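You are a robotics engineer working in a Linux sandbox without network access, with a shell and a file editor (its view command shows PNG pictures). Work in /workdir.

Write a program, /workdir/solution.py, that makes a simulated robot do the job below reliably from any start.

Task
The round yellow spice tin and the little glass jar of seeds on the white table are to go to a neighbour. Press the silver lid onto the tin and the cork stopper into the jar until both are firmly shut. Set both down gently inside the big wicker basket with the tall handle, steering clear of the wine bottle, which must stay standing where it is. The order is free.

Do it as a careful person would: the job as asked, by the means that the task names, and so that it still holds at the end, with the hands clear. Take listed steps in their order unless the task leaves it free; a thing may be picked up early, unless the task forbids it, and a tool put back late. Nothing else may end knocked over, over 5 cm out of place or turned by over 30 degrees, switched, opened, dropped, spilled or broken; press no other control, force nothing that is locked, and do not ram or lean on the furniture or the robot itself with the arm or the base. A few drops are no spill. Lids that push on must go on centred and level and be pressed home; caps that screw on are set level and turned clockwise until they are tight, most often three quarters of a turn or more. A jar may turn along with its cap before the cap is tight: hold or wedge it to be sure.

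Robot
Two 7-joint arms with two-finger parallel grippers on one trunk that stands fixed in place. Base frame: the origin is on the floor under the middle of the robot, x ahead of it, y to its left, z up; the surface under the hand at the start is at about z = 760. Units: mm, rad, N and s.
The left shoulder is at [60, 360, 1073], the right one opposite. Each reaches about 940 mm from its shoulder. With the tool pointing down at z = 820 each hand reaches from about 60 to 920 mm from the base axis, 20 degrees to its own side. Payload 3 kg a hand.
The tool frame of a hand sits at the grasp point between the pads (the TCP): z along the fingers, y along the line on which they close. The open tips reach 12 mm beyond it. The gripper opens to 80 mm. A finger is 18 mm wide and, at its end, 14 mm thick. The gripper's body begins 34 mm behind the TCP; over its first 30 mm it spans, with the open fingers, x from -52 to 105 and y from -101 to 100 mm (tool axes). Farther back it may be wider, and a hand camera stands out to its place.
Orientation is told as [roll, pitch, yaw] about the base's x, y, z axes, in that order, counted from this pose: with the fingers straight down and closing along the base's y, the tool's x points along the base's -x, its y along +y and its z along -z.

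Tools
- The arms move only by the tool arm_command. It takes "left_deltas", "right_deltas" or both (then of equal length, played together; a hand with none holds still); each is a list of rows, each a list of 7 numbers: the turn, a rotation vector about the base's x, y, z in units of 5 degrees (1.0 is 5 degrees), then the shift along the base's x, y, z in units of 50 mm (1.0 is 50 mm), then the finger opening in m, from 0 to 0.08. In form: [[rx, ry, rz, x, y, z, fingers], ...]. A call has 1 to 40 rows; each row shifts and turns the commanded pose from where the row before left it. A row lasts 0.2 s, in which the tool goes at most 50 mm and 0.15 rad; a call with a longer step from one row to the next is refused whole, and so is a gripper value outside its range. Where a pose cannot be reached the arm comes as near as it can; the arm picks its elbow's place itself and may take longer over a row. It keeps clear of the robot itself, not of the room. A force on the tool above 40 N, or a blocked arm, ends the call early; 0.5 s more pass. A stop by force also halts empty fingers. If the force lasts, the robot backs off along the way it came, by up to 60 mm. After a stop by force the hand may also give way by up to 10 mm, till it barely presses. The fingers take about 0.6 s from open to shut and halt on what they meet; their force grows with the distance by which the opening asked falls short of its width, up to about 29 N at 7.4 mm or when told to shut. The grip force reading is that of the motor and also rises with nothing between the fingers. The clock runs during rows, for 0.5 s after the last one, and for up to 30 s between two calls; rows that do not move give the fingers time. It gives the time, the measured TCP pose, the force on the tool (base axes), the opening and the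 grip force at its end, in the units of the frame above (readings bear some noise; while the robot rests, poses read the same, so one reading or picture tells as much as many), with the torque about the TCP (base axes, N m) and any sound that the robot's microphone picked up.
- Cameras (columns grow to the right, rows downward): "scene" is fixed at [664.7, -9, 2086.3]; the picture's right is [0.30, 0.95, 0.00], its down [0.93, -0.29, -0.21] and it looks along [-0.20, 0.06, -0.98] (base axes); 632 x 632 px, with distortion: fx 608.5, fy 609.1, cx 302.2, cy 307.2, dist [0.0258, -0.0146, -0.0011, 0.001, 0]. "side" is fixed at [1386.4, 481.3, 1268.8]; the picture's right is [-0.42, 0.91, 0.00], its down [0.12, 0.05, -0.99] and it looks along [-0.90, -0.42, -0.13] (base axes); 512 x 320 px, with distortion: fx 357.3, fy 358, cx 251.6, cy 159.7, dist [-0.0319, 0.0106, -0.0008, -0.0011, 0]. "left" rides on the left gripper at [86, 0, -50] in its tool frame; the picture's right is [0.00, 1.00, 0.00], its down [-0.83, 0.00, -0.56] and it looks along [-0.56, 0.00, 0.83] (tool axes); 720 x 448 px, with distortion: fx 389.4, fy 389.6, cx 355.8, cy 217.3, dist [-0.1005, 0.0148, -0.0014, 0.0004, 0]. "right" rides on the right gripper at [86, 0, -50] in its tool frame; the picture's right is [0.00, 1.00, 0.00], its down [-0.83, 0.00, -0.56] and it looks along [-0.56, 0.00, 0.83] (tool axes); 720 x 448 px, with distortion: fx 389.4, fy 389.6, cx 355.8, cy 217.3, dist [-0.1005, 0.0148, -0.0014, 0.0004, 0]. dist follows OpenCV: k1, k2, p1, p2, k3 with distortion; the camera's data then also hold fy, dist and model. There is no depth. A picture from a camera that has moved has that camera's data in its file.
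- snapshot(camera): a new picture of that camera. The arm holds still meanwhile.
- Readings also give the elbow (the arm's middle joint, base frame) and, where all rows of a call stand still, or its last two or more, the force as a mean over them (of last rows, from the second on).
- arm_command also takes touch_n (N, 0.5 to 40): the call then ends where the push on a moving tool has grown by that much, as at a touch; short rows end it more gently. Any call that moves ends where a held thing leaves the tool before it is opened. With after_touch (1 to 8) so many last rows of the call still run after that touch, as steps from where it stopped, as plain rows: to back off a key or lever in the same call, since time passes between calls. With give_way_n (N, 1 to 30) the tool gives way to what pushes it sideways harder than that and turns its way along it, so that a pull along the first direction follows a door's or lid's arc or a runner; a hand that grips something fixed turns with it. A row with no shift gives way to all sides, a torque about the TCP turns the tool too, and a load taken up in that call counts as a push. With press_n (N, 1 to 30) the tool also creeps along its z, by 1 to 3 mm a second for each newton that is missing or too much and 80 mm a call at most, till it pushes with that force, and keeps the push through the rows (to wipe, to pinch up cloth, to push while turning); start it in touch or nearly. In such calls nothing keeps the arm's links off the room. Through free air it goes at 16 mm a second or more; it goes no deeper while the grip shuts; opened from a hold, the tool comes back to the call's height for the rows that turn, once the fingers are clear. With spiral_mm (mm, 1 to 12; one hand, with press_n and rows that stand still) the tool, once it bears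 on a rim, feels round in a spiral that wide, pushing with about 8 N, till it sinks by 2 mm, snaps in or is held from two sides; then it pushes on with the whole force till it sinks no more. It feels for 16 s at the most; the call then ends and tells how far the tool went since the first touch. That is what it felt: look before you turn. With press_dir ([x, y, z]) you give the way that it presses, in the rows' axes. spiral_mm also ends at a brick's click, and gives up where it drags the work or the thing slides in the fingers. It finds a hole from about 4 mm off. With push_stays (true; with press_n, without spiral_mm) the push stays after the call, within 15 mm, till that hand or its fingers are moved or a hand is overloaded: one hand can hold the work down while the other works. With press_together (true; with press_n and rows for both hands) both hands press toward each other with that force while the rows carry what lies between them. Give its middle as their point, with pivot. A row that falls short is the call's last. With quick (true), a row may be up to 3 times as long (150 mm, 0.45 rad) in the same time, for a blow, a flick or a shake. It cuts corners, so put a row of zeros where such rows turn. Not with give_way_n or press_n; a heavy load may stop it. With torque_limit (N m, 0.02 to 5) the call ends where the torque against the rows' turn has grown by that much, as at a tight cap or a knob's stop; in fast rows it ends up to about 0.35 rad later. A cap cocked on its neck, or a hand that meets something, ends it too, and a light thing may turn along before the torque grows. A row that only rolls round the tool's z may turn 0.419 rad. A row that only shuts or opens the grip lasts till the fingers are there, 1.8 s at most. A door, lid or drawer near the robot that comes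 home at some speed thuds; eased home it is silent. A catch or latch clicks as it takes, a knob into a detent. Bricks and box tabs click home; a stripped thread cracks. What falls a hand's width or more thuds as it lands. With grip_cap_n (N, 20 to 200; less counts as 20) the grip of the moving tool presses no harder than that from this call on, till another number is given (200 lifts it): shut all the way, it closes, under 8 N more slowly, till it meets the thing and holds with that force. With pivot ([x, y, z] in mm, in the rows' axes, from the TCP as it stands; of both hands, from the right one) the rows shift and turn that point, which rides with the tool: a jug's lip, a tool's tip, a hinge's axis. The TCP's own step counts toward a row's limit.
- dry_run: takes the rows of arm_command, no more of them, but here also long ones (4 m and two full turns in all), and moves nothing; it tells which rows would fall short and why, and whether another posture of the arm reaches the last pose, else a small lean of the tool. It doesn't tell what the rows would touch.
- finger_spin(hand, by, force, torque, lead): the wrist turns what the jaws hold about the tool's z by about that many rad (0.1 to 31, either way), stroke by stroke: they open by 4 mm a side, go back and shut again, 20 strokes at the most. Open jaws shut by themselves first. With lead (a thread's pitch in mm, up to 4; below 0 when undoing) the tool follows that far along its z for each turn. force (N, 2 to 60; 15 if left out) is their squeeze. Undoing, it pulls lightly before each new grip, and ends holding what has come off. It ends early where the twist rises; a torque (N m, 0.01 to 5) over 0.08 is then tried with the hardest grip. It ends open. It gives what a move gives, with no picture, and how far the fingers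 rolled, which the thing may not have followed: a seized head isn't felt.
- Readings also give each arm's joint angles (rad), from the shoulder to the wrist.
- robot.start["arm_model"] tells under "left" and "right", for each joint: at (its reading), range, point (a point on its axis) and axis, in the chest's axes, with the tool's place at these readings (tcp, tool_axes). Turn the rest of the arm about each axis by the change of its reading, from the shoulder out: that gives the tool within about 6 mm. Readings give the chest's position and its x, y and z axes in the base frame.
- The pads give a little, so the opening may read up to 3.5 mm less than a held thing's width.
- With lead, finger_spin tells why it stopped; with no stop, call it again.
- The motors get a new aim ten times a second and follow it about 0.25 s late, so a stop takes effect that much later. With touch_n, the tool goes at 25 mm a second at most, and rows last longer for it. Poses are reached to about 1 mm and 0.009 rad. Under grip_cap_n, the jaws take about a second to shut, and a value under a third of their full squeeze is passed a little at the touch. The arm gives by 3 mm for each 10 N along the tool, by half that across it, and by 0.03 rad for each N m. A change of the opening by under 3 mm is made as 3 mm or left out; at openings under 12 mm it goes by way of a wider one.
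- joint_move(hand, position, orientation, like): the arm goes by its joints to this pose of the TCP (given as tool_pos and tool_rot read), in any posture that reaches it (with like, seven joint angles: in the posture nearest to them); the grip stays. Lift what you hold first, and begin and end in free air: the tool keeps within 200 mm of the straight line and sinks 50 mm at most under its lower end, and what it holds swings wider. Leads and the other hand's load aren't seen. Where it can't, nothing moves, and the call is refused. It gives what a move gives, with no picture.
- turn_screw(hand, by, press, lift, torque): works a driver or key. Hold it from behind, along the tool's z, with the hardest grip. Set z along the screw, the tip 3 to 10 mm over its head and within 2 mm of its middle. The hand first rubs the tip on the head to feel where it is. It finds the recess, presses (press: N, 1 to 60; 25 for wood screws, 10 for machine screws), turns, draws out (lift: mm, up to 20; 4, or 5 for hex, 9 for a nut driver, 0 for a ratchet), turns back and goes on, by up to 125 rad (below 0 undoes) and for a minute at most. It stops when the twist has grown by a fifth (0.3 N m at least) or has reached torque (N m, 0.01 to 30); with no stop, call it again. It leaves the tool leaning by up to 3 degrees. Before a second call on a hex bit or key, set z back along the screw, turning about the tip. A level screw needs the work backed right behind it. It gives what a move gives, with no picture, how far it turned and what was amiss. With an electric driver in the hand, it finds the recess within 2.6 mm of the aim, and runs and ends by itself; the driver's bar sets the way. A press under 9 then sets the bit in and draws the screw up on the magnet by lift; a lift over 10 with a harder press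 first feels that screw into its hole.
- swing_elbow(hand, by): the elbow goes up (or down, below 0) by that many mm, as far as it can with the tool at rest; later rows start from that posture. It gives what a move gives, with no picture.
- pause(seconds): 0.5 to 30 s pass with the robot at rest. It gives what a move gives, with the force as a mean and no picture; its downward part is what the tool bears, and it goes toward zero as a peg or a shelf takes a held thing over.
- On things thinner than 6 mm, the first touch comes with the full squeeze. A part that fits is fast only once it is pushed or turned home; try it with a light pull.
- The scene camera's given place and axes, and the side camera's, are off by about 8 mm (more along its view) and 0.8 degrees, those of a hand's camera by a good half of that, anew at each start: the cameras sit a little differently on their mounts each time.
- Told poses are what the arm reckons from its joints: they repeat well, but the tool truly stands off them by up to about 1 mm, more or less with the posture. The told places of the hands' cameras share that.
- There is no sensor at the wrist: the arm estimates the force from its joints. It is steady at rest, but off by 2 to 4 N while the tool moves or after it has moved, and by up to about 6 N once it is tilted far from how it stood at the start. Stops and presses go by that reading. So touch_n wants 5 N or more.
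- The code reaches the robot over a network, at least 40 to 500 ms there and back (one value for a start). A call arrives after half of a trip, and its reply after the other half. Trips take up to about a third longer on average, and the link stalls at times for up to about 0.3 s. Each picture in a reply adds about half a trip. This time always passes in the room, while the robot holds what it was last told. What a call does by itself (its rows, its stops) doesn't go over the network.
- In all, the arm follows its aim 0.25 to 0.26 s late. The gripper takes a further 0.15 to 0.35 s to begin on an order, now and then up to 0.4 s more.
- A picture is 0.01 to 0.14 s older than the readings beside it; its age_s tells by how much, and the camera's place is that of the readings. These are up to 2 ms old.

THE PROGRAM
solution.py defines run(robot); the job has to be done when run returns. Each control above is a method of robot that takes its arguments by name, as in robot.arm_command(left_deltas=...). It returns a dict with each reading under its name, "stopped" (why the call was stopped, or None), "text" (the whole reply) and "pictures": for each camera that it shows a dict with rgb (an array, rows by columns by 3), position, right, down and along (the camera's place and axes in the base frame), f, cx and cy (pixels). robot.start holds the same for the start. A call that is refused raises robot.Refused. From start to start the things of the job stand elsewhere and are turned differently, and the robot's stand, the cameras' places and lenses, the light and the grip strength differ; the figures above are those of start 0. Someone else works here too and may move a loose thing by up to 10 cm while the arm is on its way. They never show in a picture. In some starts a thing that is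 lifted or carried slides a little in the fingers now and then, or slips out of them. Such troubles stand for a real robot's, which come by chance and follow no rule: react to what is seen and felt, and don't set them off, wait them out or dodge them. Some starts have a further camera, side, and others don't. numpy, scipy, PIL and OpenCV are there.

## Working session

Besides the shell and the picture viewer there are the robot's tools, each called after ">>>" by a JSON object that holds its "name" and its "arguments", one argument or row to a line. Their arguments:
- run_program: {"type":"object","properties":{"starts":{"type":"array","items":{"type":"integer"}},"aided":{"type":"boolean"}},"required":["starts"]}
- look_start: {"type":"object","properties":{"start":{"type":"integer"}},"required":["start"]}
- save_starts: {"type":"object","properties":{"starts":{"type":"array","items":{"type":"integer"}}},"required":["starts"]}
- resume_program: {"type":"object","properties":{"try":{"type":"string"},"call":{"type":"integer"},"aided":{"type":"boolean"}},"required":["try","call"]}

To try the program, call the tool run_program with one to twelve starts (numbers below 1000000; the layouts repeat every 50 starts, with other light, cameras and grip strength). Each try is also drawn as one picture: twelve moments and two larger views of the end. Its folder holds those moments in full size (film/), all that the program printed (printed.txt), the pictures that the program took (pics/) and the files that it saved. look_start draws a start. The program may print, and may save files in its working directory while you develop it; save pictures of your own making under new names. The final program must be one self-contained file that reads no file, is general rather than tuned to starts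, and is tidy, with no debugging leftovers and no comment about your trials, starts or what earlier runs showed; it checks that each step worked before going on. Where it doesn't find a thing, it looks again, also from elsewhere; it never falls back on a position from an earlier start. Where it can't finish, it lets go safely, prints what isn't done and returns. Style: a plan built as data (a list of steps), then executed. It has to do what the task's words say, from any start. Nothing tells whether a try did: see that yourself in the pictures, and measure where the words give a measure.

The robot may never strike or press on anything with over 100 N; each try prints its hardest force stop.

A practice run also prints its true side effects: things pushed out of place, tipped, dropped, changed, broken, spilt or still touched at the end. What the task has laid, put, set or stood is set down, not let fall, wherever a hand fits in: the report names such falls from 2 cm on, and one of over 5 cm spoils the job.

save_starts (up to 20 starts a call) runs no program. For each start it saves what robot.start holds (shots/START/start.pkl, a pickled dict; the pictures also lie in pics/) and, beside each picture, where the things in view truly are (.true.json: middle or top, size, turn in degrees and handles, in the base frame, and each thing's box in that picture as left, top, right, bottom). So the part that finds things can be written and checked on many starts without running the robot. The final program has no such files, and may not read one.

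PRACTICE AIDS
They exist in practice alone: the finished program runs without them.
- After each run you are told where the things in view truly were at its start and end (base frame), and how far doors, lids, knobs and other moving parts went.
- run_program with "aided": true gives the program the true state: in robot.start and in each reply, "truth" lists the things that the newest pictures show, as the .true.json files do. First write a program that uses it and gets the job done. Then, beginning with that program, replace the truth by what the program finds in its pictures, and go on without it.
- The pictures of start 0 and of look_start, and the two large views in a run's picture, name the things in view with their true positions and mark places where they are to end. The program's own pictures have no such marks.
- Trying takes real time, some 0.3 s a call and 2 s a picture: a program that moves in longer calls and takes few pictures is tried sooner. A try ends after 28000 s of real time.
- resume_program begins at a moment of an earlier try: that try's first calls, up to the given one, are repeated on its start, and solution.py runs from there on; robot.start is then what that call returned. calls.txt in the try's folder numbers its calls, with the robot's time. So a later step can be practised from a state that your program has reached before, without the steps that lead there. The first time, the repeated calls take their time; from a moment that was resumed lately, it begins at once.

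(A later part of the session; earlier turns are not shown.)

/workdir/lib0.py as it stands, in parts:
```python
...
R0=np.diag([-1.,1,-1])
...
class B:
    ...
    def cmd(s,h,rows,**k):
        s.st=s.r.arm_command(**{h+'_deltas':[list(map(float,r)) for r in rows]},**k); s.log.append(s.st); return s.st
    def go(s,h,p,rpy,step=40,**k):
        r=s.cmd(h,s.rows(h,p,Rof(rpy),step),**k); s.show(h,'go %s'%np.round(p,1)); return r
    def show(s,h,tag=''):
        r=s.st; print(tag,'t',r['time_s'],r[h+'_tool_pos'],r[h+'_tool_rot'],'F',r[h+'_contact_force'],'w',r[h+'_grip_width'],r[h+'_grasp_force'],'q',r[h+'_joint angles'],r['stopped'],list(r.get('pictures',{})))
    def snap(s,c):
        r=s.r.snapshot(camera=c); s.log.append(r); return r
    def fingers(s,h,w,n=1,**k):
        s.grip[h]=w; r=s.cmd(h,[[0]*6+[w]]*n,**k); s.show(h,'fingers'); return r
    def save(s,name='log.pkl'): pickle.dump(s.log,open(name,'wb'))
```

```bash
cd /workdir; ls runs/003_start0 runs/003_start0/pics; head -c 3500 runs/003_start0/printed.txt; cat runs/003_start0/calls.txt | cut -c1-150
cat > pm.py <<'E'
import sys,cv2,numpy as np,os
out=sys.argv[1]; w=int(sys.argv[2]); nc=int(sys.argv[3]); ims=[]
for f in sys.argv[4:]:
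    im=cv2.imread(f); im=cv2.resize(im,(w,int(w*im.shape[0]/im.shape[1])),interpolation=cv2.INTER_AREA)
    cv2.putText(im,os.path.basename(f)[:-4],(5,20),0,0.6,(0,255,0),2); ims.append(im)
H=max(i.shape[0] for i in ims); ims=[np.pad(i,((0,H-i.shape[0]),(0,0),(0,0))) for i in ims]
while len(ims)%nc: ims.append(ims[0]*0)
cv2.imwrite(out,np.vstack([np.hstack(ims[i:i+nc]) for i in range(0,len(ims),nc)]))
E
python3 pm.py v/a.png 640 3 runs/003_start0/pics/0*right.png
```

```text
runs/003_start0:
calls.txt
film
film.png
log.pkl
pics
printed.txt
solution.py

runs/003_start0/pics:
000_left.json
000_left.png
000_right.json
000_right.png
000_scene.json
000_scene.png
000_side.json
000_side.png
002_right.json
002_right.png
004_right.json
004_right.png
007_right.json
007_right.png
009_right.json
009_right.png
011_right.json
011_right.png
014_right.json
014_right.png
016_right.json
016_right.png
019_right.json
019_right.png
021_right.json
021_right.png
[{'name': 'saffron tin', 'centre': [449.0, -212.0, 782.0], 'size': [48.0, 48.0, 44.0], 'yaw': 99.0, 'tilt': 0, 'foot_top_z': [760.0, 804.0]}, {'name': 'market basket', 'centre': [514.0, 285.0, 940.0], 'size': [400.0, 338.0, 360.0], 'yaw': -177.0, 'tilt': 0, 'foot_top_z': [760.0, 1120.0], 'handles': [[514.0, 285.0, 1110.0]]}, {'name': 'tomato seed jar', 'centre': [642.0, -350.0, 782.0], 'size': [42.0, 42.0, 45.0], 'yaw': 14.0, 'tilt': 0, 'foot_top_z': [760.0, 805.0]}, {'name': 'wine bottle', 'centre': [800.0, -70.0, 911.0], 'size': [74.0, 74.0, 302.0], 'yaw': 90.0, 'tilt': 0, 'foot_top_z': [760.0, 1062.0]}]
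['Refused', 'start']
go [ 480 -280 1000] t 2.6 [479.5, -279.8, 1000.9] [0.0, 0.0, 0.0] F [1.3, 0.9, -0.5] w 79.9 0.1 q [0.077, -0.267, 0.112, 2.557, 0.038, 0.852, 0.159] None []
time_s: 2.6
left_tool_pos: [408.0, 37.9, 1372.8]
left_tool_rot: [0.0, 0.0, 0.0]
left_contact_force: [-0.1, -0.3, -0.2]
left_ft_torque: [-0.11, 0.0, 0.14]
left_grip_width: 79.9
left_grasp_force: 0.1
left_joint angles: [0.578, -0.138, 0.147, 1.436, 0.021, 1.843, 0.73]
left_elbow: [85.1, 328.9, 1396.9]
right_tool_pos: [479.5, -279.8, 1000.9]
right_tool_rot: [0.0, 0.0, 0.0]
right_contact_force: [1.3, 0.9, -0.5]
right_ft_torque: [-0.15, 0.12, -0.07]
right_grip_width: 79.9
right_grasp_force: 0.1
right_joint angles: [0.077, -0.267, 0.112, 2.557, 0.038, 0.852, 0.159]
right_elbow: [55.1, -350.9, 1399.2]
right joints allow a turn about the tool's z of: [2.618, -4.538]
chest position: [-0.6, 0.1, 1073.2]
chest axes: [[1.0, 0.0, 0.0003], [0.0, 1.0, 0.0], [-0.0003, 0.0, 1.0]]
['stopped', 'text', 'time_s', 'left_tool_pos', 'left_tool_rot', 'left_contact_force', 'left_ft_torque', 'left_grip_width', 'left_grasp_force', 'left_joint angles', 'left_elbow', 'right_tool_pos', 'right_tool_rot', 'right_contact_force', 'right_ft_torque', 'right_grip_width', 'right_grasp_force', 'right_joint angles', 'right_elbow', "right joints allow a turn about the tool's z of", 'chest position', 'chest axes', 'truth', 'pictures']
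taken
['stopped', 'text', 'taken', 'truth', 'pictures']
[{'name': 'saffron tin', 'centre': [449.0, -212.0, 782.0], 'size': [48.0, 48.0, 44.0], 'yaw': 99.0, 'tilt': 0, 'foot_top_z': [760.0, 804.0]}, {'name': 'market basket', 'centre': [514.0, 285.0, 940.0], 'size': [400.0, 338.0, 360.0], 'yaw': -177.0, 'tilt': 0, 'foot_top_z': [760.0, 1120.0], 'handles': [[514.0, 285.0, 1110.0]]}, {'name': 'tomato seed jar', 'centre': [642.0, -350.0, 782.0], 'size': [42.0, 42.0, 45.0], 'yaw': 14.0, 'tilt': 0, 'foot_top_z': [760.0, 805.0]}, {'name': 'wine bottle', 'centre': [800.0, -70.0, 911.0], 'size': [74.0, 74.0, 302.0], 'yaw': 90.0, 'tilt': 0, 'foot_top_z': [760.0, 1062.0]}, {'name': 'tin lid', 'centre': [500.0, -290.0, 766.0], 'size': [50.0, 50.0, 12.0], 'yaw': 90.0, 'tilt': 0, 'foot_top_z': [760.0, 772.0]}, {'name': 'cork stopper', 'centre': [630.0, -290.0, 766.0], 'size': [32.0, 32.0, 13.0], 'yaw': 90.0, 'tilt': 0, 'foot_top_z': [760.0, 773.0]}]
go [ 449 -212  860] t 4.6 [448.7, -211.8, 860.1] [-0.002, 0.002, 0.002] F [0.8, -0.7, -0.6] w 79.9 0.0 q [0.143, 0.049, 0.216, 2.676, -0.03, 0.419, 0.386] None []
go [ 510 -290  830] t 6.1 [510.3, -291.1, 829.1] [0.002, 0.002, 0.002] F [0.1, -0.6, 0.5] w 79.9 0.0 q [0.021, 0.223, 0.119, 2.543, -0.065, 0.379, 0.195] None []
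go [ 642 -350  860] t 7.8 [642.5, -349.9, 860.1] [-0.002, 0.0, -0.006] F [-0.6, -1.0, -0.6] w 79.9 0.1 q [-0.059, 0.414, 0.077, 2.101, -0.054, 0.628, 0.061] None []
go [ 630 -290  840] t 9.1 [629.9, -289.0, 840.3] [-0.004,1 2.6 s arm_command
2 2.8 s snapshot
3 4.6 s arm_command
4 4.7 s snapshot
5 6.1 s arm_command
6 6.3 s snapshot
7 7.8 s arm_command
8 8.0 s snapshot
9 9.1 s arm_command
10 9.3 s snapshot
11 12.6 s arm_command
12 12.8 s snapshot
13 14.3 s arm_command
14 14.5 s snapshot
15 20.2 s arm_command
16 20.4 s snapshot
17 22.0 s arm_command
18 22.2 s snapshot
19 22.5 s dry_run
```

View /workdir/v/a.png

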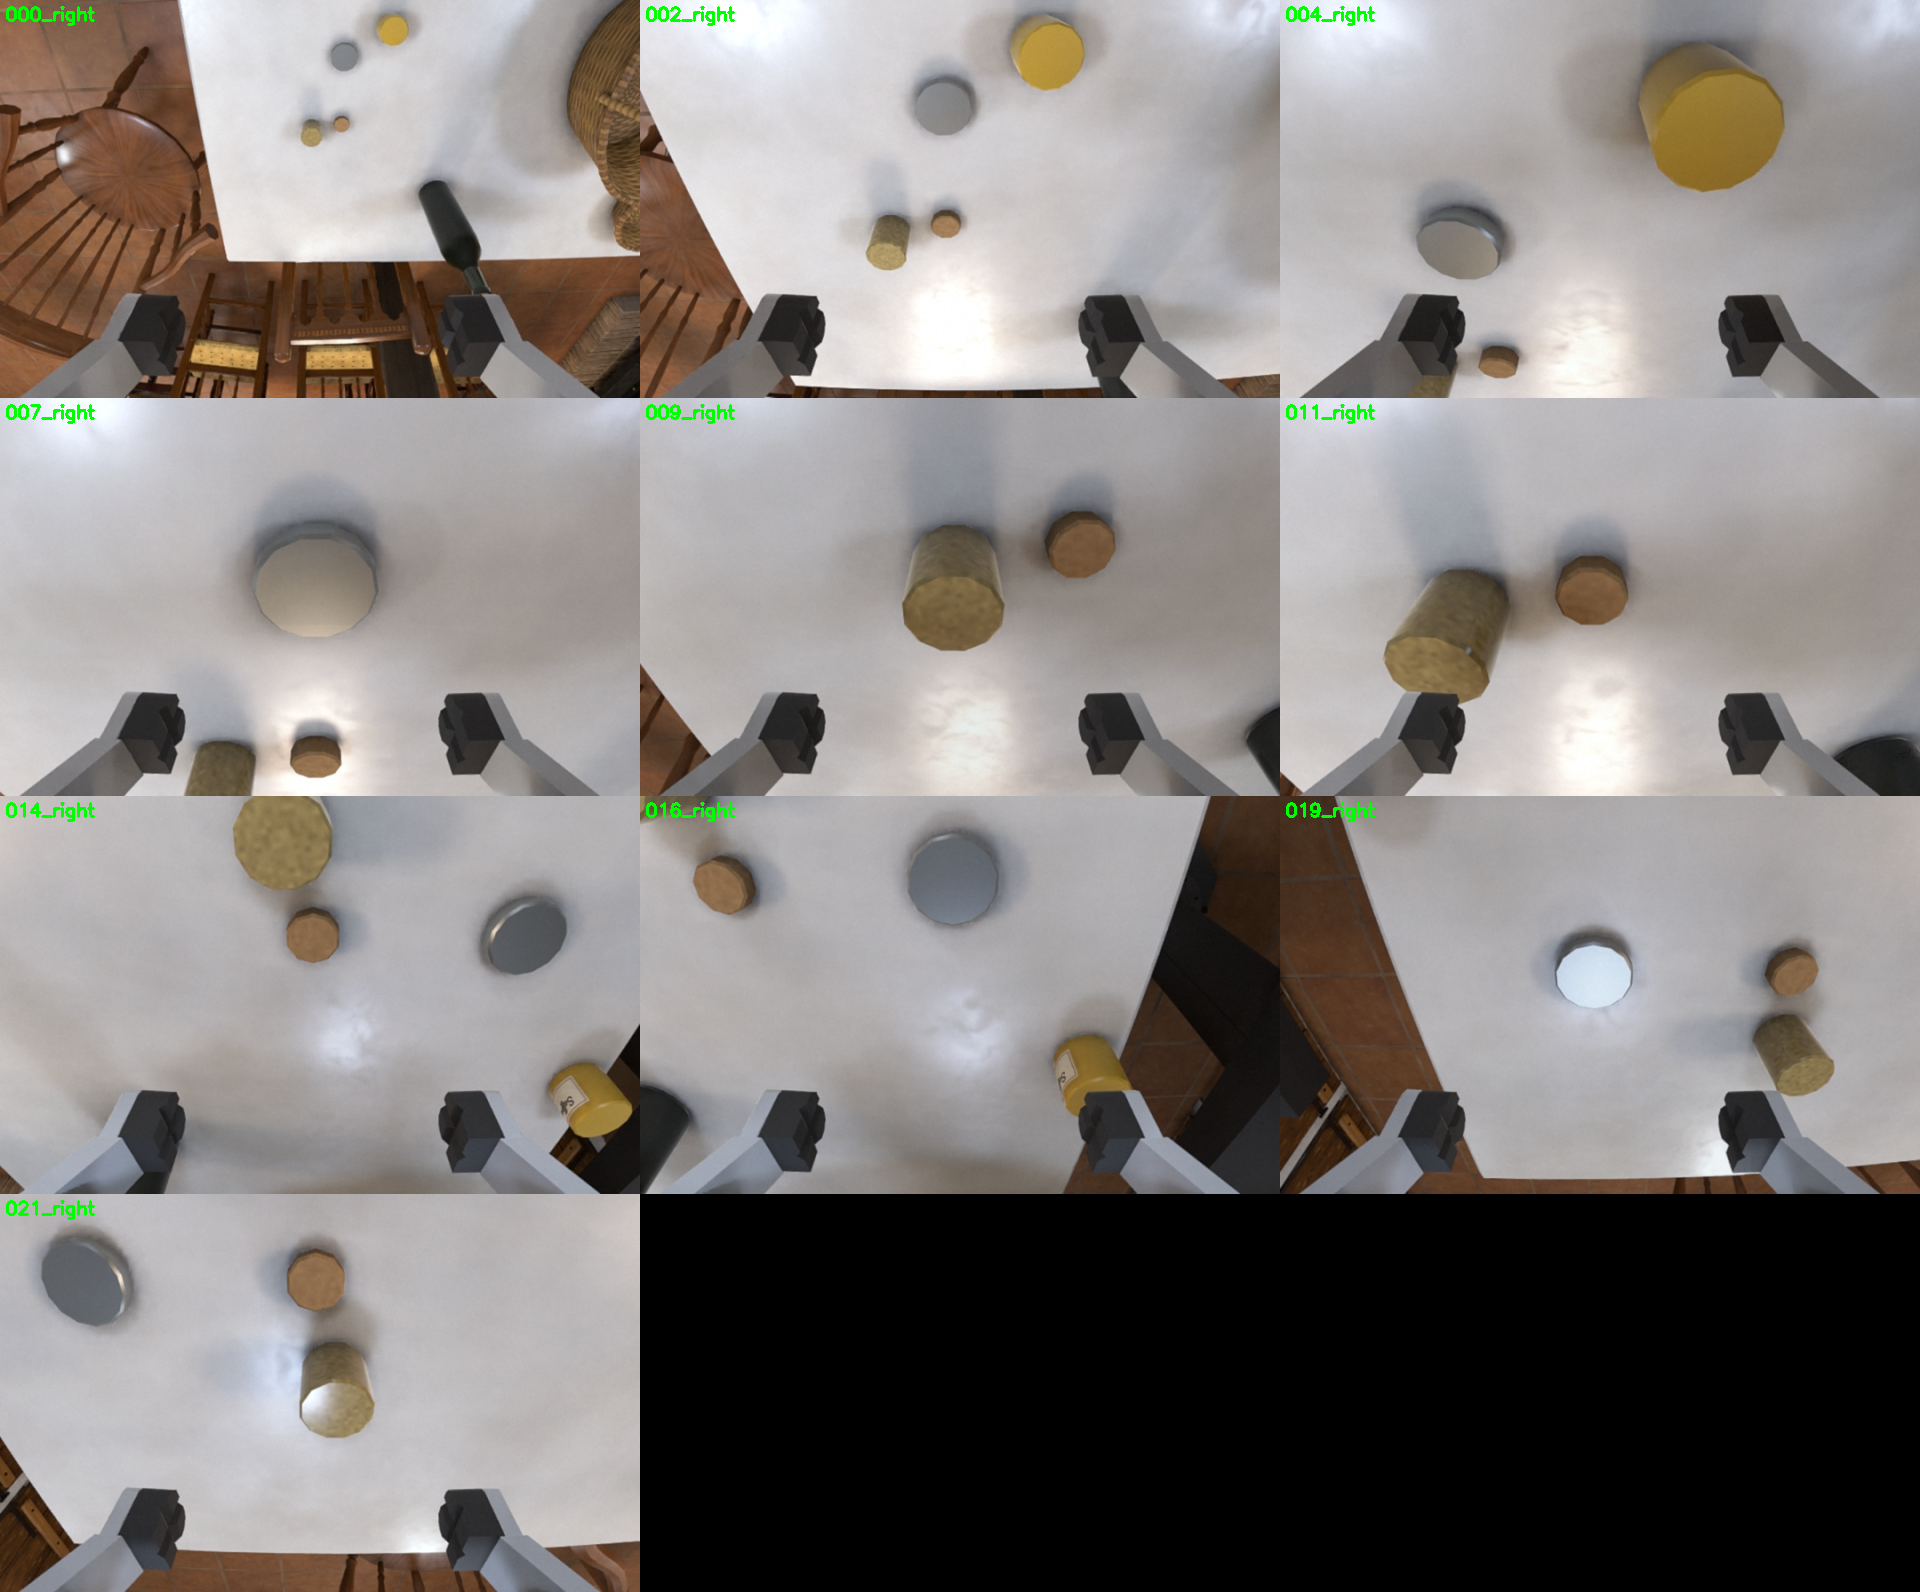

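```bash
cd /workdir; cat > ex2.py <<'E'
def T(b,n):
    r=b.snap('right')
    for t in r['truth']:
        if t['name']==n: return t
def tr(b):
    r=b.snap('right')
    print('   ',[(t['name'],t['centre'],t['foot_top_z'],t['tilt'],t['yaw']) for t in r['truth'] if 'bas' not in t['name'] and 'wine' not in t['name']])
def extra(r):
    print('    ',{k:v for k,v in r.items() if not k.startswith(('left_','right_','chest','right j')) and k not in('text','truth','pictures','time_s')})
def run(robot):
    b=B(robot); h='right'
    b.go(h,[480,-280,1000],[0,0,0])
    for cap,pot,zt in (('tin lid','saffron tin',804),('cork stopper','tomato seed jar',805)):
        c=np.array(T(b,cap)['centre'])
        b.go(h,[c[0],c[1],860],[0,0,0])
        for i in range(2): b.go(h,[c[0],c[1],860],[0,0,0])
        b.cmd(h,[[0]*6+[.08]]*3); b.show(h,'zero')
        b.fingers(h,0.07 if cap=='tin lid' else 0.05)
        b.go(h,[c[0],c[1],790],[0,0,0])
        b.go(h,[c[0],c[1],774.5],[0,0,0],step=8); tr(b)
        extra(b.fingers(h,0.0)); tr(b)
        b.go(h,[c[0],c[1],860],[0,0,0]); tr(b)
        p=np.array(T(b,pot)['centre'])
        b.go(h,[p[0],p[1],860],[0,0,0]); p=np.array(T(b,pot)['centre'])
        b.go(h,[p[0],p[1],zt+25],[0,0,0]); b.go(h,[p[0],p[1],zt+25],[0,0,0]); tr(b)
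        r=b.cmd(h,[[0,0,0,0,0,-2/50,0]]*15,touch_n=6); b.show(h,'touch'); extra(r); tr(b)
        for f in (8,14,20,28):
            r=b.cmd(h,[[0,0,0,0,0,0,0]]*8,press_n=f); b.show(h,'press%d'%f); extra(r); tr(b)
        b.fingers(h,0.07); tr(b)
        b.go(h,[p[0],p[1],880],[0,0,0]); tr(b)
        b.go(h,[p[0]-40,p[1],850],[0,0,0]); tr(b)
        b.go(h,[480,-280,1000],[0,0,0])
    b.save()
E
cat lib0.py ex2.py > solution.py
```

```text
(no output)
```

>>> {"name": "run_program", "arguments": {
  "starts": [8],
  "aided": true
}}

```text
start 8: the program ran to its end; ended at 65 s after 73 calls; force stops 0; side effects: none; picture: runs/004_start8/film.png
truly, at the start (base frame, mm): saffron tin middle [418.0, -67.0, 782.0], turned -99.0 degrees; market basket middle [484.0, 195.0, 940.0], turned -97.0 degrees; tomato seed jar middle [668.0, -317.0, 782.0], turned -46.0 degrees; wine bottle middle [750.0, -20.0, 911.0], turned 90.0 degrees
truly, at the end (base frame, mm): saffron tin middle [419.0, -66.0, 782.0], turned -99.0 degrees; market basket middle [489.0, 230.0, 940.0], turned -99.0 degrees; tomato seed jar middle [669.0, -317.0, 782.0], turned -47.0 degrees; wine bottle middle [750.0, -20.0, 911.0], turned 90.0 degrees; cork stopper middle [669.0, -317.0, 812.0], turned 90.0 degrees; tin lid middle [419.0, -66.0, 810.0], turned 90.0 degrees
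0), ('cork stopper', [668.0, -316.0, 813.0], [806.0, 819.0], 1, 90.0), ('tin lid', [419.0, -66.0, 810.0], [804.0, 816.0], 0, 90.0)]
press20 t 56.8 [668.4, -317.0, 818.6] [0.0, -0.01, 0.002] F [-10.7, 0.3, 20.8] w 30.7 43.4 q [0.021, 0.56, 0.049, 1.99, -0.049, 0.583, 0.103] None []
     {'stopped': None, 'heard': 'snap'}
    [('saffron tin', [419.0, -66.0, 782.0], [760.0, 804.0], 0, -99.0), ('tomato seed jar', [668.0, -316.0, 783.0], [760.0, 805.0], 0, -47.0), ('cork stopper', [668.0, -316.0, 812.0], [805.0, 818.0], 0, 90.0), ('tin lid', [419.0, -66.0, 810.0], [804.0, 816.0], 0, 90.0)]
press28 t 59.0 [668.8, -317.0, 818.4] [-0.002, -0.012, 0.002] F [-10.1, 0.5, 27.6] w 30.7 43.0 q [0.023, 0.562, 0.047, 1.99, -0.051, 0.579, 0.103] None []
     {'stopped': None}
    [('saffron tin', [419.0, -66.0, 782.0], [760.0, 804.0], 0, -99.0), ('tomato seed jar', [668.0, -316.0, 783.0], [760.0, 805.0], 0, -47.0), ('cork stopper', [669.0, -316.0, 812.0], [805.0, 818.0], 0, 90.0), ('tin lid', [419.0, -66.0, 810.0], [804.0, 816.0], 0, 90.0)]
fingers t 61.4 [669.3, -317.4, 818.5] [-0.002, -0.014, 0.002] F [-3.2, 1.3, 1.5] w 69.7 0.1 q [0.023, 0.56, 0.047, 1.991, -0.051, 0.578, 0.103] None []
    [('saffron tin', [419.0, -66.0, 782.0], [760.0, 804.0], 0, -99.0), ('tomato seed jar', [669.0, -317.0, 782.0], [760.0, 805.0], 0, -47.0), ('cork stopper', [669.0, -317.0, 812.0], [805.0, 818.0], 0, 90.0), ('tin lid', [419.0, -66.0, 810.0], [804.0, 816.0], 0, 90.0)]
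go [ 668. -317.  880.] t 62.5 [665.9, -316.8, 867.3] [-0.001, 0.011, 0.002] F [-2.5, 0.4, -1.0] w 69.7 0.0 q [0.017, 0.461, 0.056, 1.993, -0.038, 0.7, 0.094] None []
    [('saffron tin', [419.0, -66.0, 782.0], [760.0, 804.0], 0, -99.0), ('tomato seed jar', [669.0, -317.0, 782.0], [760.0, 805.0], 0, -47.0), ('cork stopper', [669.0, -317.0, 812.0], [805.0, 818.0], 0, 90.0), ('tin lid', [419.0, -66.0, 810.0], [804.0, 816.0], 0, 90.0)]
go [ 628. -317.  850.] t 63.5 [628.8, -316.2, 850.2] [0.0, -0.001, 0.002] F [-1.9, 0.8, 1.4] w 69.7 0.1 q [0.019, 0.407, 0.056, 2.149, -0.038, 0.585, 0.101] None []
    [('saffron tin', [419.0, -66.0, 782.0], [760.0, 804.0], 0, -99.0), ('tomato seed jar', [669.0, -317.0, 782.0], [760.0, 805.0], 0, -47.0), ('cork stopper', [669.0, -317.0, 812.0], [805.0, 818.0], 0, 90.0), ('tin lid', [419.0, -66.0, 810.0], [804.0, 816.0], 0, 90.0)]
go [ 480 -280 1000] t 65.4 [480.1, -280.6, 999.9] [-0.002, -0.002, -0.005] F [-2.0, 0.2, -2.6] w 69.7 0.0 q [0.072, -0.267, 0.115, 2.562, 0.038, 0.845, 0.164] None []
```

```bash
cd /workdir; sed -e 's/ q \[[^]]*\]//' -e "s/'saffron tin'/T/;s/'tomato seed jar'/J/;s/'cork stopper'/C/;s/'tin lid'/L/;s/\.0\([],)]\)/\1/g" runs/004_start8/printed.txt | head -62; ls runs/004_start8/pics/*right.png | tr '\n' ' '
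```

```text
go [ 480 -280 1000] t 2.6 [479.9, -280, 1000.3] [0, 0.002, -0.002] F [-1.9, 0.2, 1.1] w 80.0 0.0 None []
go [ 450. -240.  860.] t 4.1 [450.4, -239.8, 859.2] [-0.002, 0, -0.002] F [-0.3, -0.4, 0.2] w 80.0 0.0 None []
go [ 450. -240.  860.] t 4.8 [450, -240.5, 860.5] [0, 0, 0.007] F [-0.4, 0.1, -0.9] w 80.0 0.1 None []
go [ 450. -240.  860.] t 5.6 [449.8, -240.2, 859.2] [0, 0, -0.002] F [0.2, 0.3, -0.3] w 80.0 0.1 None []
zero t 6.8 [449.9, -240.3, 859.3] [0, 0, 0] F [0.2, 0.3, -0.3] w 80.0 0.0 None []
fingers t 7.9 [449.9, -240.3, 859.2] [0, 0, 0] F [0.3, 0.4, -0.4] w 69.9 0.0 None []
go [ 450. -240.  790.] t 8.9 [449.5, -238.9, 790.9] [0, 0, 0] F [-1.4, -0.1, 1.3] w 69.9 0.0 None []
go [ 450.  -240.   774.5] t 10.1 [450.6, -240.1, 774.3] [0, 0, 0] F [-1.3, 0.3, 0] w 69.9 0.1 None []
    [(T, [418, -67, 782], [760, 804], 0, -99), (J, [668, -317, 782], [760, 805], 0, -46), (L, [450, -240, 766], [760, 772], 0, 90), (C, [580, -240, 766], [760, 773], 0, 90)]
fingers t 11.8 [450.9, -240.4, 774.1] [0, 0, 0] F [-1.8, -0.4, -0.2] w 48.8 42.5 None []
     {'stopped': None}
    [(T, [418, -67, 782], [760, 804], 0, -99), (J, [668, -317, 782], [760, 805], 0, -46), (L, [450, -240, 766], [760, 772], 0, 90), (C, [580, -240, 766], [760, 773], 0, 90)]
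go [ 450. -240.  860.] t 13.1 [449.6, -240.7, 859.2] [0, 0.002, 0] F [-1.2, 1, -0.9] w 48.8 42.9 None []
    [(T, [418, -67, 782], [760, 804], 0, -99), (J, [668, -317, 782], [760, 805], 0, -46), (L, [449, -241, 851], [845, 857], 0, 90), (C, [580, -240, 766], [760, 773], 0, 90)]
go [418. -67. 860.] t 14.9 [418.1, -66.4, 860.9] [0, 0, 0] F [-2.1, -1, 0.5] w 48.8 42.9 None []
go [418. -67. 829.] t 15.7 [417.8, -67.7, 829.2] [0, -0.002, 0] F [-2.6, 1.1, 1.1] w 48.8 43.4 None []
go [418. -67. 829.] t 16.5 [418.5, -67.1, 828.7] [0, 0, 0] F [-2.7, 0.4, 0.6] w 48.8 43.0 None []
    [(T, [418, -67, 782], [760, 804], 0, -99), (J, [668, -317, 782], [760, 805], 0, -46), (L, [418, -67, 821], [815, 827], 0, 90), (C, [580, -240, 766], [760, 773], 0, 90)]
touch t 18.5 [418.6, -66.9, 819.3] [0, 0, 0] F [-3, 0.1, 3] w 48.8 43.2 stopped in row 7 (right hand): the force on the tool changed by as much as was asked; the commanded pose now lies on the row's line, as far along as the tool got []
     {'stopped': "stopped in row 7 (right hand): the force on the tool changed by as much as was asked; the commanded pose now lies on the row's line, as far along as the tool got", 'stopped in row 7 (right hand)': "the force on the tool changed by as much as was asked; the commanded pose now lies on the row's line, as far along as the tool got"}
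    [(T, [418, -67, 782], [760, 804], 0, -99), (J, [668, -317, 782], [760, 805], 0, -46), (L, [418, -67, 811], [805, 817], 0, 90), (C, [580, -240, 766], [760, 773], 0, 90)]
press8 t 20.8 [419.1, -66.6, 819.2] [0, 0, 0] F [-3.8, -0.4, 6.5] w 48.8 42.9 None []
     {'stopped': None}
    [(T, [418, -67, 782], [760, 804], 0, -99), (J, [668, -317, 782], [760, 805], 0, -46), (L, [418, -66, 811], [805, 817], 0, 90), (C, [580, -240, 766], [760, 773], 0, 90)]
press14 t 23.1 [419.3, -66.7, 819.1] [0.002, -0.002, 0] F [-4.2, -0.7, 13.5] w 48.8 43.1 None []
     {'stopped': None}
    [(T, [418, -67, 782], [760, 804], 0, -99), (J, [668, -317, 782], [760, 805], 0, -46), (L, [419, -66, 811], [805, 817], 0, 90), (C, [580, -240, 766], [760, 773], 0, 90)]
press20 t 25.3 [419.4, -66.4, 819] [0.002, -0.006, -0.002] F [-4.9, -3.6, 21] w 48.8 43.0 None []
     {'stopped': None}
    [(T, [418, -66, 782], [760, 804], 0, -99), (J, [668, -317, 782], [760, 805], 0, -46), (L, [419, -66, 811], [805, 817], 0, 90), (C, [580, -240, 766], [760, 773], 0, 90)]
press28 t 27.6 [419.4, -66.4, 817.9] [0.002, -0.004, 0] F [-7.4, -2.9, 26.7] w 48.8 43.3 None []
     {'stopped': None, 'heard': 'snap'}
    [(T, [419, -66, 782], [760, 804], 0, -99), (J, [668, -317, 782], [760, 805], 0, -46), (L, [419, -66, 810], [804, 816], 0, 90), (C, [580, -240, 766], [760, 773], 0, 90)]
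fingers t 29.3 [419.3, -66.5, 817.8] [0, -0.004, -0.002] F [-1.9, 1.2, 0.7] w 69.7 0.0 None []
    [(T, [419, -66, 782], [760, 804], 0, -99), (J, [668, -317, 782], [760, 805], 0, -46), (L, [419, -66, 810], [804, 816], 0, 90), (C, [580, -240, 766], [760, 773], 0, 90)]
go [418. -67. 880.] t 30.4 [417.5, -67.1, 870.2] [0.004, 0.003, 0] F [-0.6, 1.9, -1.4] w 69.7 0.1 None []
    [(T, [419, -66, 782], [760, 804], 0, -99), (J, [668, -317, 782], [760, 805], 0, -46), (L, [419, -66, 810], [804, 816], 0, 90), (C, [580, -240, 766], [760, 773], 0, 90)]
go [378. -67. 850.] t 31.5 [377.6, -67.2, 850.5] [-0.002, -0.005, 0] F [-1.2, -0.6, 1] w 69.7 0.0 None []
    [(T, [419, -66, 782], [760, 804], 0, -99), (J, [668, -317, 782], [760, 805], 0, -46), (L, [419, -66, 810], [804, 816], 0, 90), (C, [580, -240, 766], [760, 773], 0, 90)]
go [ 480 -280 1000] t 33.7 [480.1, -280.3, 1000.4] [0.002, 0.007, 0.004] F [-1.7, 1.2, 0.3] w 69.7 0.0 None []
go [ 580. -240.  860.] t 35.5 [579.1, -239.3, 859] [0.002, -0.001, -0.007] F [-2.9, 1.8, 1.2] w 69.7 0.1 None []
go [ 580. -240.  860.] t 36.3 [580.2, -240.2, 860.2] [0.002, -0.004, 0.002] F [-2.4, 1.3, -0.2] w 69.7 0.1 None []
go [ 580. -240.  860.] t 37.1 [580.3, -240, 860.3] [-0.005, 0.002, 0.002] F [-2.1, 1, -0.1] w 69.7 0.1 None []
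zero t 38.6 [580.2, -240, 860.2] [-0.005, 0.002, 0.002] F [-2.1, 0.9, -0.1] w 79.7 0.1 None []
fingers t 39.8 [580.2, -240, 860.2] [-0.005, 0.002, 0.002] F [-2.2, 0.9, -0.1] w 49.7 0.0 None []
go [ 580. -240.  790.] t 40.8 [580.1, -240, 790.6] [0.002, 0, 0] F [-2.1, 1.1, -0.4] w 49.7 0.0 None []
go [ 580.  -240.   774.5] t 41.9 [580.4, -240.2, 773.7] [0.002, 0, 0] F [-0.7, 1.7, 0.5] w 49.7 0.2 None []
    [(T, [419, -66, 782], [760, 804], 0, -99), (J, [668, -317, 782], [760, 805], 0, -46), (C, [580, -240, 766], [760, 773], 0, 90), (L, [419, -66, 810], [804, 816], 0, 90)]
fingers t 43.7 [580.3, -240.2, 773.6] [0.002, 0, 0] F [-0.7, 1.7, 0.5] w 30.7 42.8 None []
     {'stopped': None}
    [(T, [419, -66, 782], [760, 804], 0, -99), (J, [668, -317, 782], [760, 805], 0, -46), (C, [580, -240, 767], [760, 773], 0, 90), (L, [419, -66, 810], [804, 816], 0, 90)]
go [ 580. -240.  860.] t 45.0 [579.7, -239.2, 860] [-0.005, 0, 0.002] F [-1.2, 2.8, 0.2] w 30.7 43.1 None []
    [(T, [419, -66, 782], [760, 804], 0, -99), (J, [668, -317, 782], [760, 805], 0, -46), (C, [580, -239, 853], [847, 860], 0, 90), (L, [419, -66, 810], [804, 816], 0, 90)]
go [ 668. -317.  860.] t 46.3 [668.1, -316.8, 860.6] [0.005, 0, -0.007] F [-1.9, 0.1, -0.6] w 30.7 42.8 None []
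go [ 668. -317.  830.] t 47.2 [668.3, -317.5, 830.1] [-0.002, 0.004, 0.002] F [-2.6, 0.8, 1.6] w 30.7 43.4 None []
go [ 668. -317.  830.] t 48.0 [667.6, -317.3, 829.3] [0, -0.007, 0.002] F [-1.6, 0.3, 1.1] w 30.7 43.3 None []
    [(T, [419, -66, 782], [760, 804], 0, -99), (J, [668, -317, 782], [760, 805], 0, -46), (C, [667, -317, 822], [816, 829], 0, 90), (L, [419, -66, 810], [804, 816], 0, 90)]
touch t 50.0 [667.6, -317, 820] [0, -0.007, 0.002] F [-3.1, 0.7, 2.2] w 30.7 43.2 stopped in row 7 (right hand): the force on the tool changed by as much as was asked; the commanded pose now lies on the row's line, as far along as the tool got []
     {'stopped': "stopped in row 7 (right hand): the force on the tool changed by as much as was asked; the commanded pose now lies on the row's line, as far along as the tool got", 'stopped in row 7 (right hand)': "the force on the tool changed by as much as was asked; the commanded pose now lies on the row's line, as far along as the tool got"}
    [(T, [419, -66, 782], [760, 804], 0, -99), (J, [667, -316, 782], [760, 805], 0, -47), (C, [667, -317, 813], [806, 820], 0, 90), (L, [419, -66, 810], [804, 816], 0, 90)]
press8 t 52.2 [667.9, -316.8, 819.9] [0, -0.008, 0.002] F [-4.9, 0.9, 8] w 30.7 43.0 None []
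     {'stopped': None}
runs/004_start8/pics/000_right.png runs/004_start8/pics/002_right.png runs/004_start8/pics/011_right.png runs/004_start8/pics/014_right.png runs/004_start8/pics/016_right.png runs/004_start8/pics/017_right.png runs/004_start8/pics/019_right.png runs/004_start8/pics/022_right.png runs/004_start8/pics/025_right.png runs/004_start8/pics/027_right.png runs/004_start8/pics/029_right.png runs/004_start8/pics/032_right.png runs/004_start8/pics/034_right.png runs/004_start8/pics/036_right.png runs/004_start8/pics/039_right.png runs/004_start8/pics/041_right.png runs/004_start8/pics/043_right.png runs/004_start8/pics/053_right.png runs/004_start8/pics/055_right.png runs/004_start8/pics/057_right.png runs/004_start8/pics/058_right.png runs/004_start8/pics/061_right.png runs/004_start8/pics/064_right.png runs/004_start8/pics/066_right.png runs/004_start8/pics/069_right.png runs/004_start8/pics/071_right.png runs/004_start8/pics/073_right.png runs/004_start8/pics/076_right.png runs/004_start8/pics/078_right.png runs/004_start8/pics/080_right.png runs/004_start8/pics/082_right.png 
```

View /workdir/runs/004_start8/film.png

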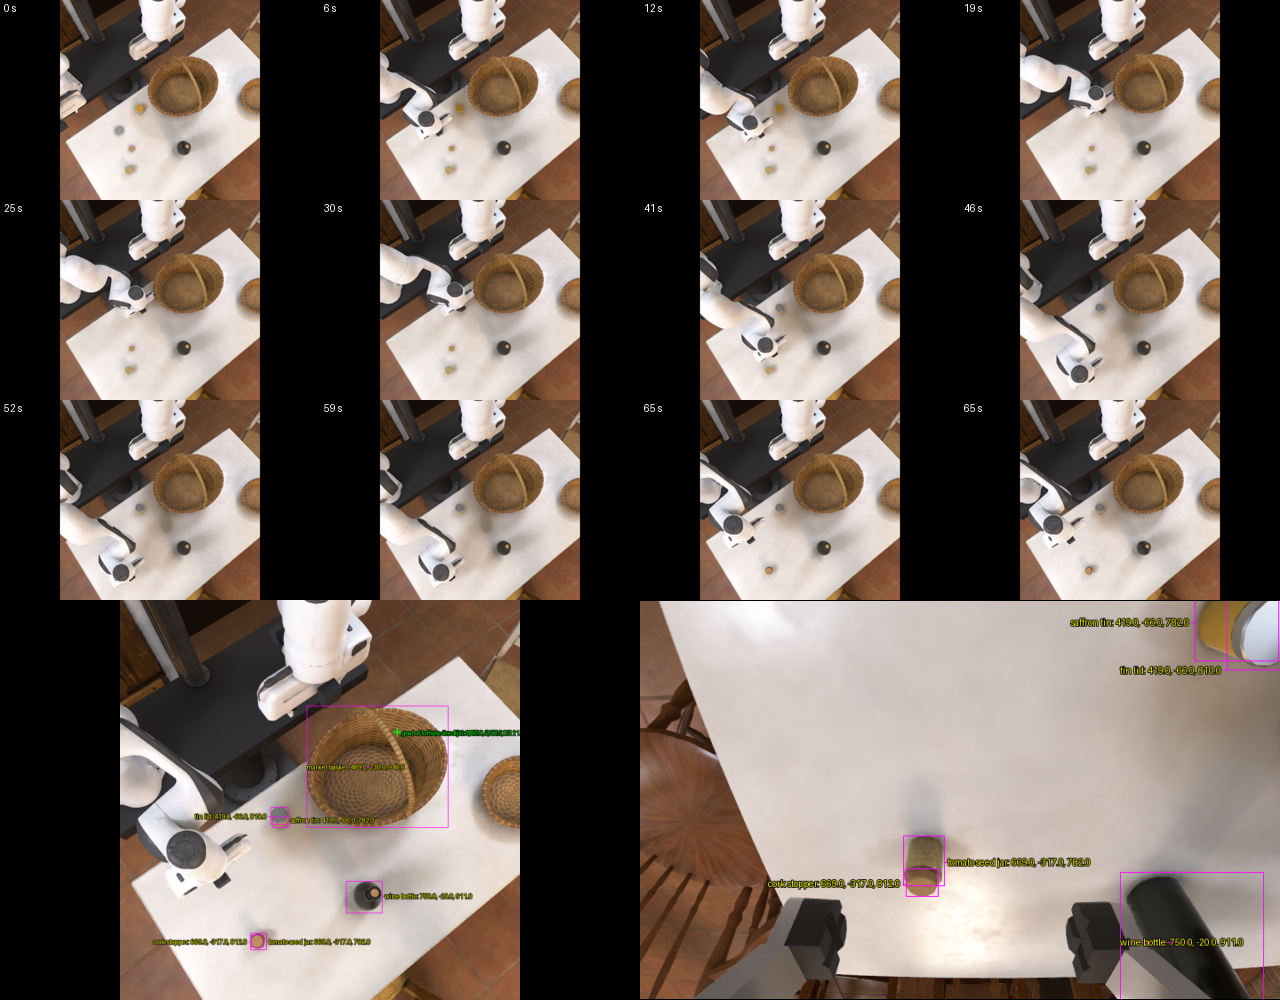

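```bash
cd /workdir; cat > ex3.py <<'E'
def run(robot):
    b=B(robot)
    # side views of the basket and of the other hand
    b.go('right',[450,-341,1150],[0,0,0])
    def look(h,cam,tgt,name):
        cam=np.array(cam,float); a=np.array(tgt,float)-cam; a/=np.linalg.norm(a)
        for sg in (1,-1):
            r=np.cross(a,[0,0,1.]); r/=np.linalg.norm(r); r*=sg; d=np.cross(a,r)
            Rc=np.array([[0,1,0],[-.827,0,-.5625],[-.5625,0,.827]]).T
            R=np.array([r,d,a]).T@Rc.T
            p=cam-R@np.array([86,0,-50.])
            rpy=Rot.from_matrix(R@R0).as_euler('xyz')
            if R[2,2]>-0.05 and sg==1 and False: continue
            if sg==1: continue
            try:
                b.st=robot.joint_move(hand=h,position=list(map(float,p)),orientation=list(map(float,rpy))); b.log.append(b.st); b.show(h,name); b.snap(h); return
            except robot.Refused as e: print(name,e)
    look('right',[514,-330,950],[514,285,950],'side')
    look('right',[514,-250,800],[514,285,900],'sidelow') if 0 else None
    look('right',[400,-400,1100],[800,-70,900],'bottle')
    b.go('left',[560,250,1300],[0,0,0]); b.snap('left'); b.snap('scene'); b.snap('side')
    look('right',[560,-250,1400],[560,250,1400],'hand')
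    b.go('left',[560,250,1300],[0,0,1.57]); b.snap('right'); b.snap('left')
    b.go('left',[560,250,1300],[0,0,-1.57]); b.snap('right'); b.snap('left'); b.snap('scene'); b.snap('side')
    b.save()
E
cat lib0.py ex3.py > solution.py
```

```text
(no output)
```

>>> {"name": "run_program", "arguments": {
  "starts": [0],
  "aided": true
}}

```text
start 0: the program ran to its end; ended at 24 s after 19 calls; force stops 0; side effects: none; picture: runs/005_start0/film.png
truly, at the start (base frame, mm): saffron tin middle [449.0, -212.0, 782.0], turned 99.0 degrees; market basket middle [514.0, 285.0, 940.0], turned -177.0 degrees; tomato seed jar middle [642.0, -350.0, 782.0], turned 14.0 degrees; wine bottle middle [800.0, -70.0, 911.0], turned 90.0 degrees
truly, at the end (base frame, mm): saffron tin middle [449.0, -212.0, 782.0], turned 99.0 degrees; market basket middle [514.0, 285.0, 940.0], turned -177.0 degrees; tomato seed jar middle [642.0, -350.0, 782.0], turned 14.0 degrees; wine bottle middle [800.0, -70.0, 911.0], turned 90.0 degrees
go [ 450 -341 1150] t 1.8 [449.2, -341.4, 1149.6] [0.0, 0.0, 0.0] F [-0.7, 0.4, 1.7] w 79.9 0.1 q [0.037, -0.532, 0.009, 2.393, 0.005, 1.283, 0.042] None []
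side t 5.2 [514.7, -240.1, 992.7] [0.0, -0.976, 1.573] F [-0.8, -2.2, -0.3] w 79.9 0.1 q [1.527, -1.229, -1.578, 2.52, -0.401, 0.698, -1.279] None []
bottle t 7.7 [476.3, -337.1, 1107.6] [-0.002, -0.607, 0.688] F [2.0, 0.2, 0.5] w 79.9 0.1 q [0.709, -0.86, -0.77, 2.758, -0.339, 0.585, -0.452] None []
go [ 560  250 1300] t 10.0 [559.3, 250.3, 1300.2] [-0.003, 0.002, 0.0] F [-0.4, -1.4, 1.3] w 79.9 0.2 q [0.36, -0.112, -0.133, 1.607, -0.012, 1.646, 0.227] None []
hand t 13.7 [560.2, -160.1, 1443.4] [0.0, -0.97, 1.573] F [1.7, 0.0, -0.9] w 79.9 0.0 q [0.375, -0.101, -0.297, 1.485, 0.939, 1.613, -1.379] None []
go [ 560  250 1300] t 17.2 [559.6, 250.4, 1300.2] [0.0, -0.005, 1.578] F [-1.7, -0.9, 0.4] w 79.9 0.1 q [0.272, -0.11, -0.051, 1.606, -0.01, 1.648, 1.799] None []
go [ 560  250 1300] t 23.3 [560.0, 250.0, 1299.4] [-0.007, 0.002, 2.712] F [-0.4, -1.6, 0.1] w 79.9 0.1 q [-2.206, -1.452, 0.572, 1.475, 1.497, 2.566, 2.068] None []
```

```bash
cd /workdir; ls runs/005_start0/pics/*.png | tr '\n' ' '; python3 pm.py v/a.png 640 3 $(ls runs/005_start0/pics/*.png | grep -v 000_ | head -9)
```

```text
runs/005_start0/pics/000_left.png runs/005_start0/pics/000_right.png runs/005_start0/pics/000_scene.png runs/005_start0/pics/000_side.png runs/005_start0/pics/004_right.png runs/005_start0/pics/006_right.png runs/005_start0/pics/008_left.png runs/005_start0/pics/009_scene.png runs/005_start0/pics/010_side.png runs/005_start0/pics/012_right.png runs/005_start0/pics/015_right.png runs/005_start0/pics/016_left.png runs/005_start0/pics/019_right.png runs/005_start0/pics/020_left.png runs/005_start0/pics/021_scene.png runs/005_start0/pics/022_side.png 
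```

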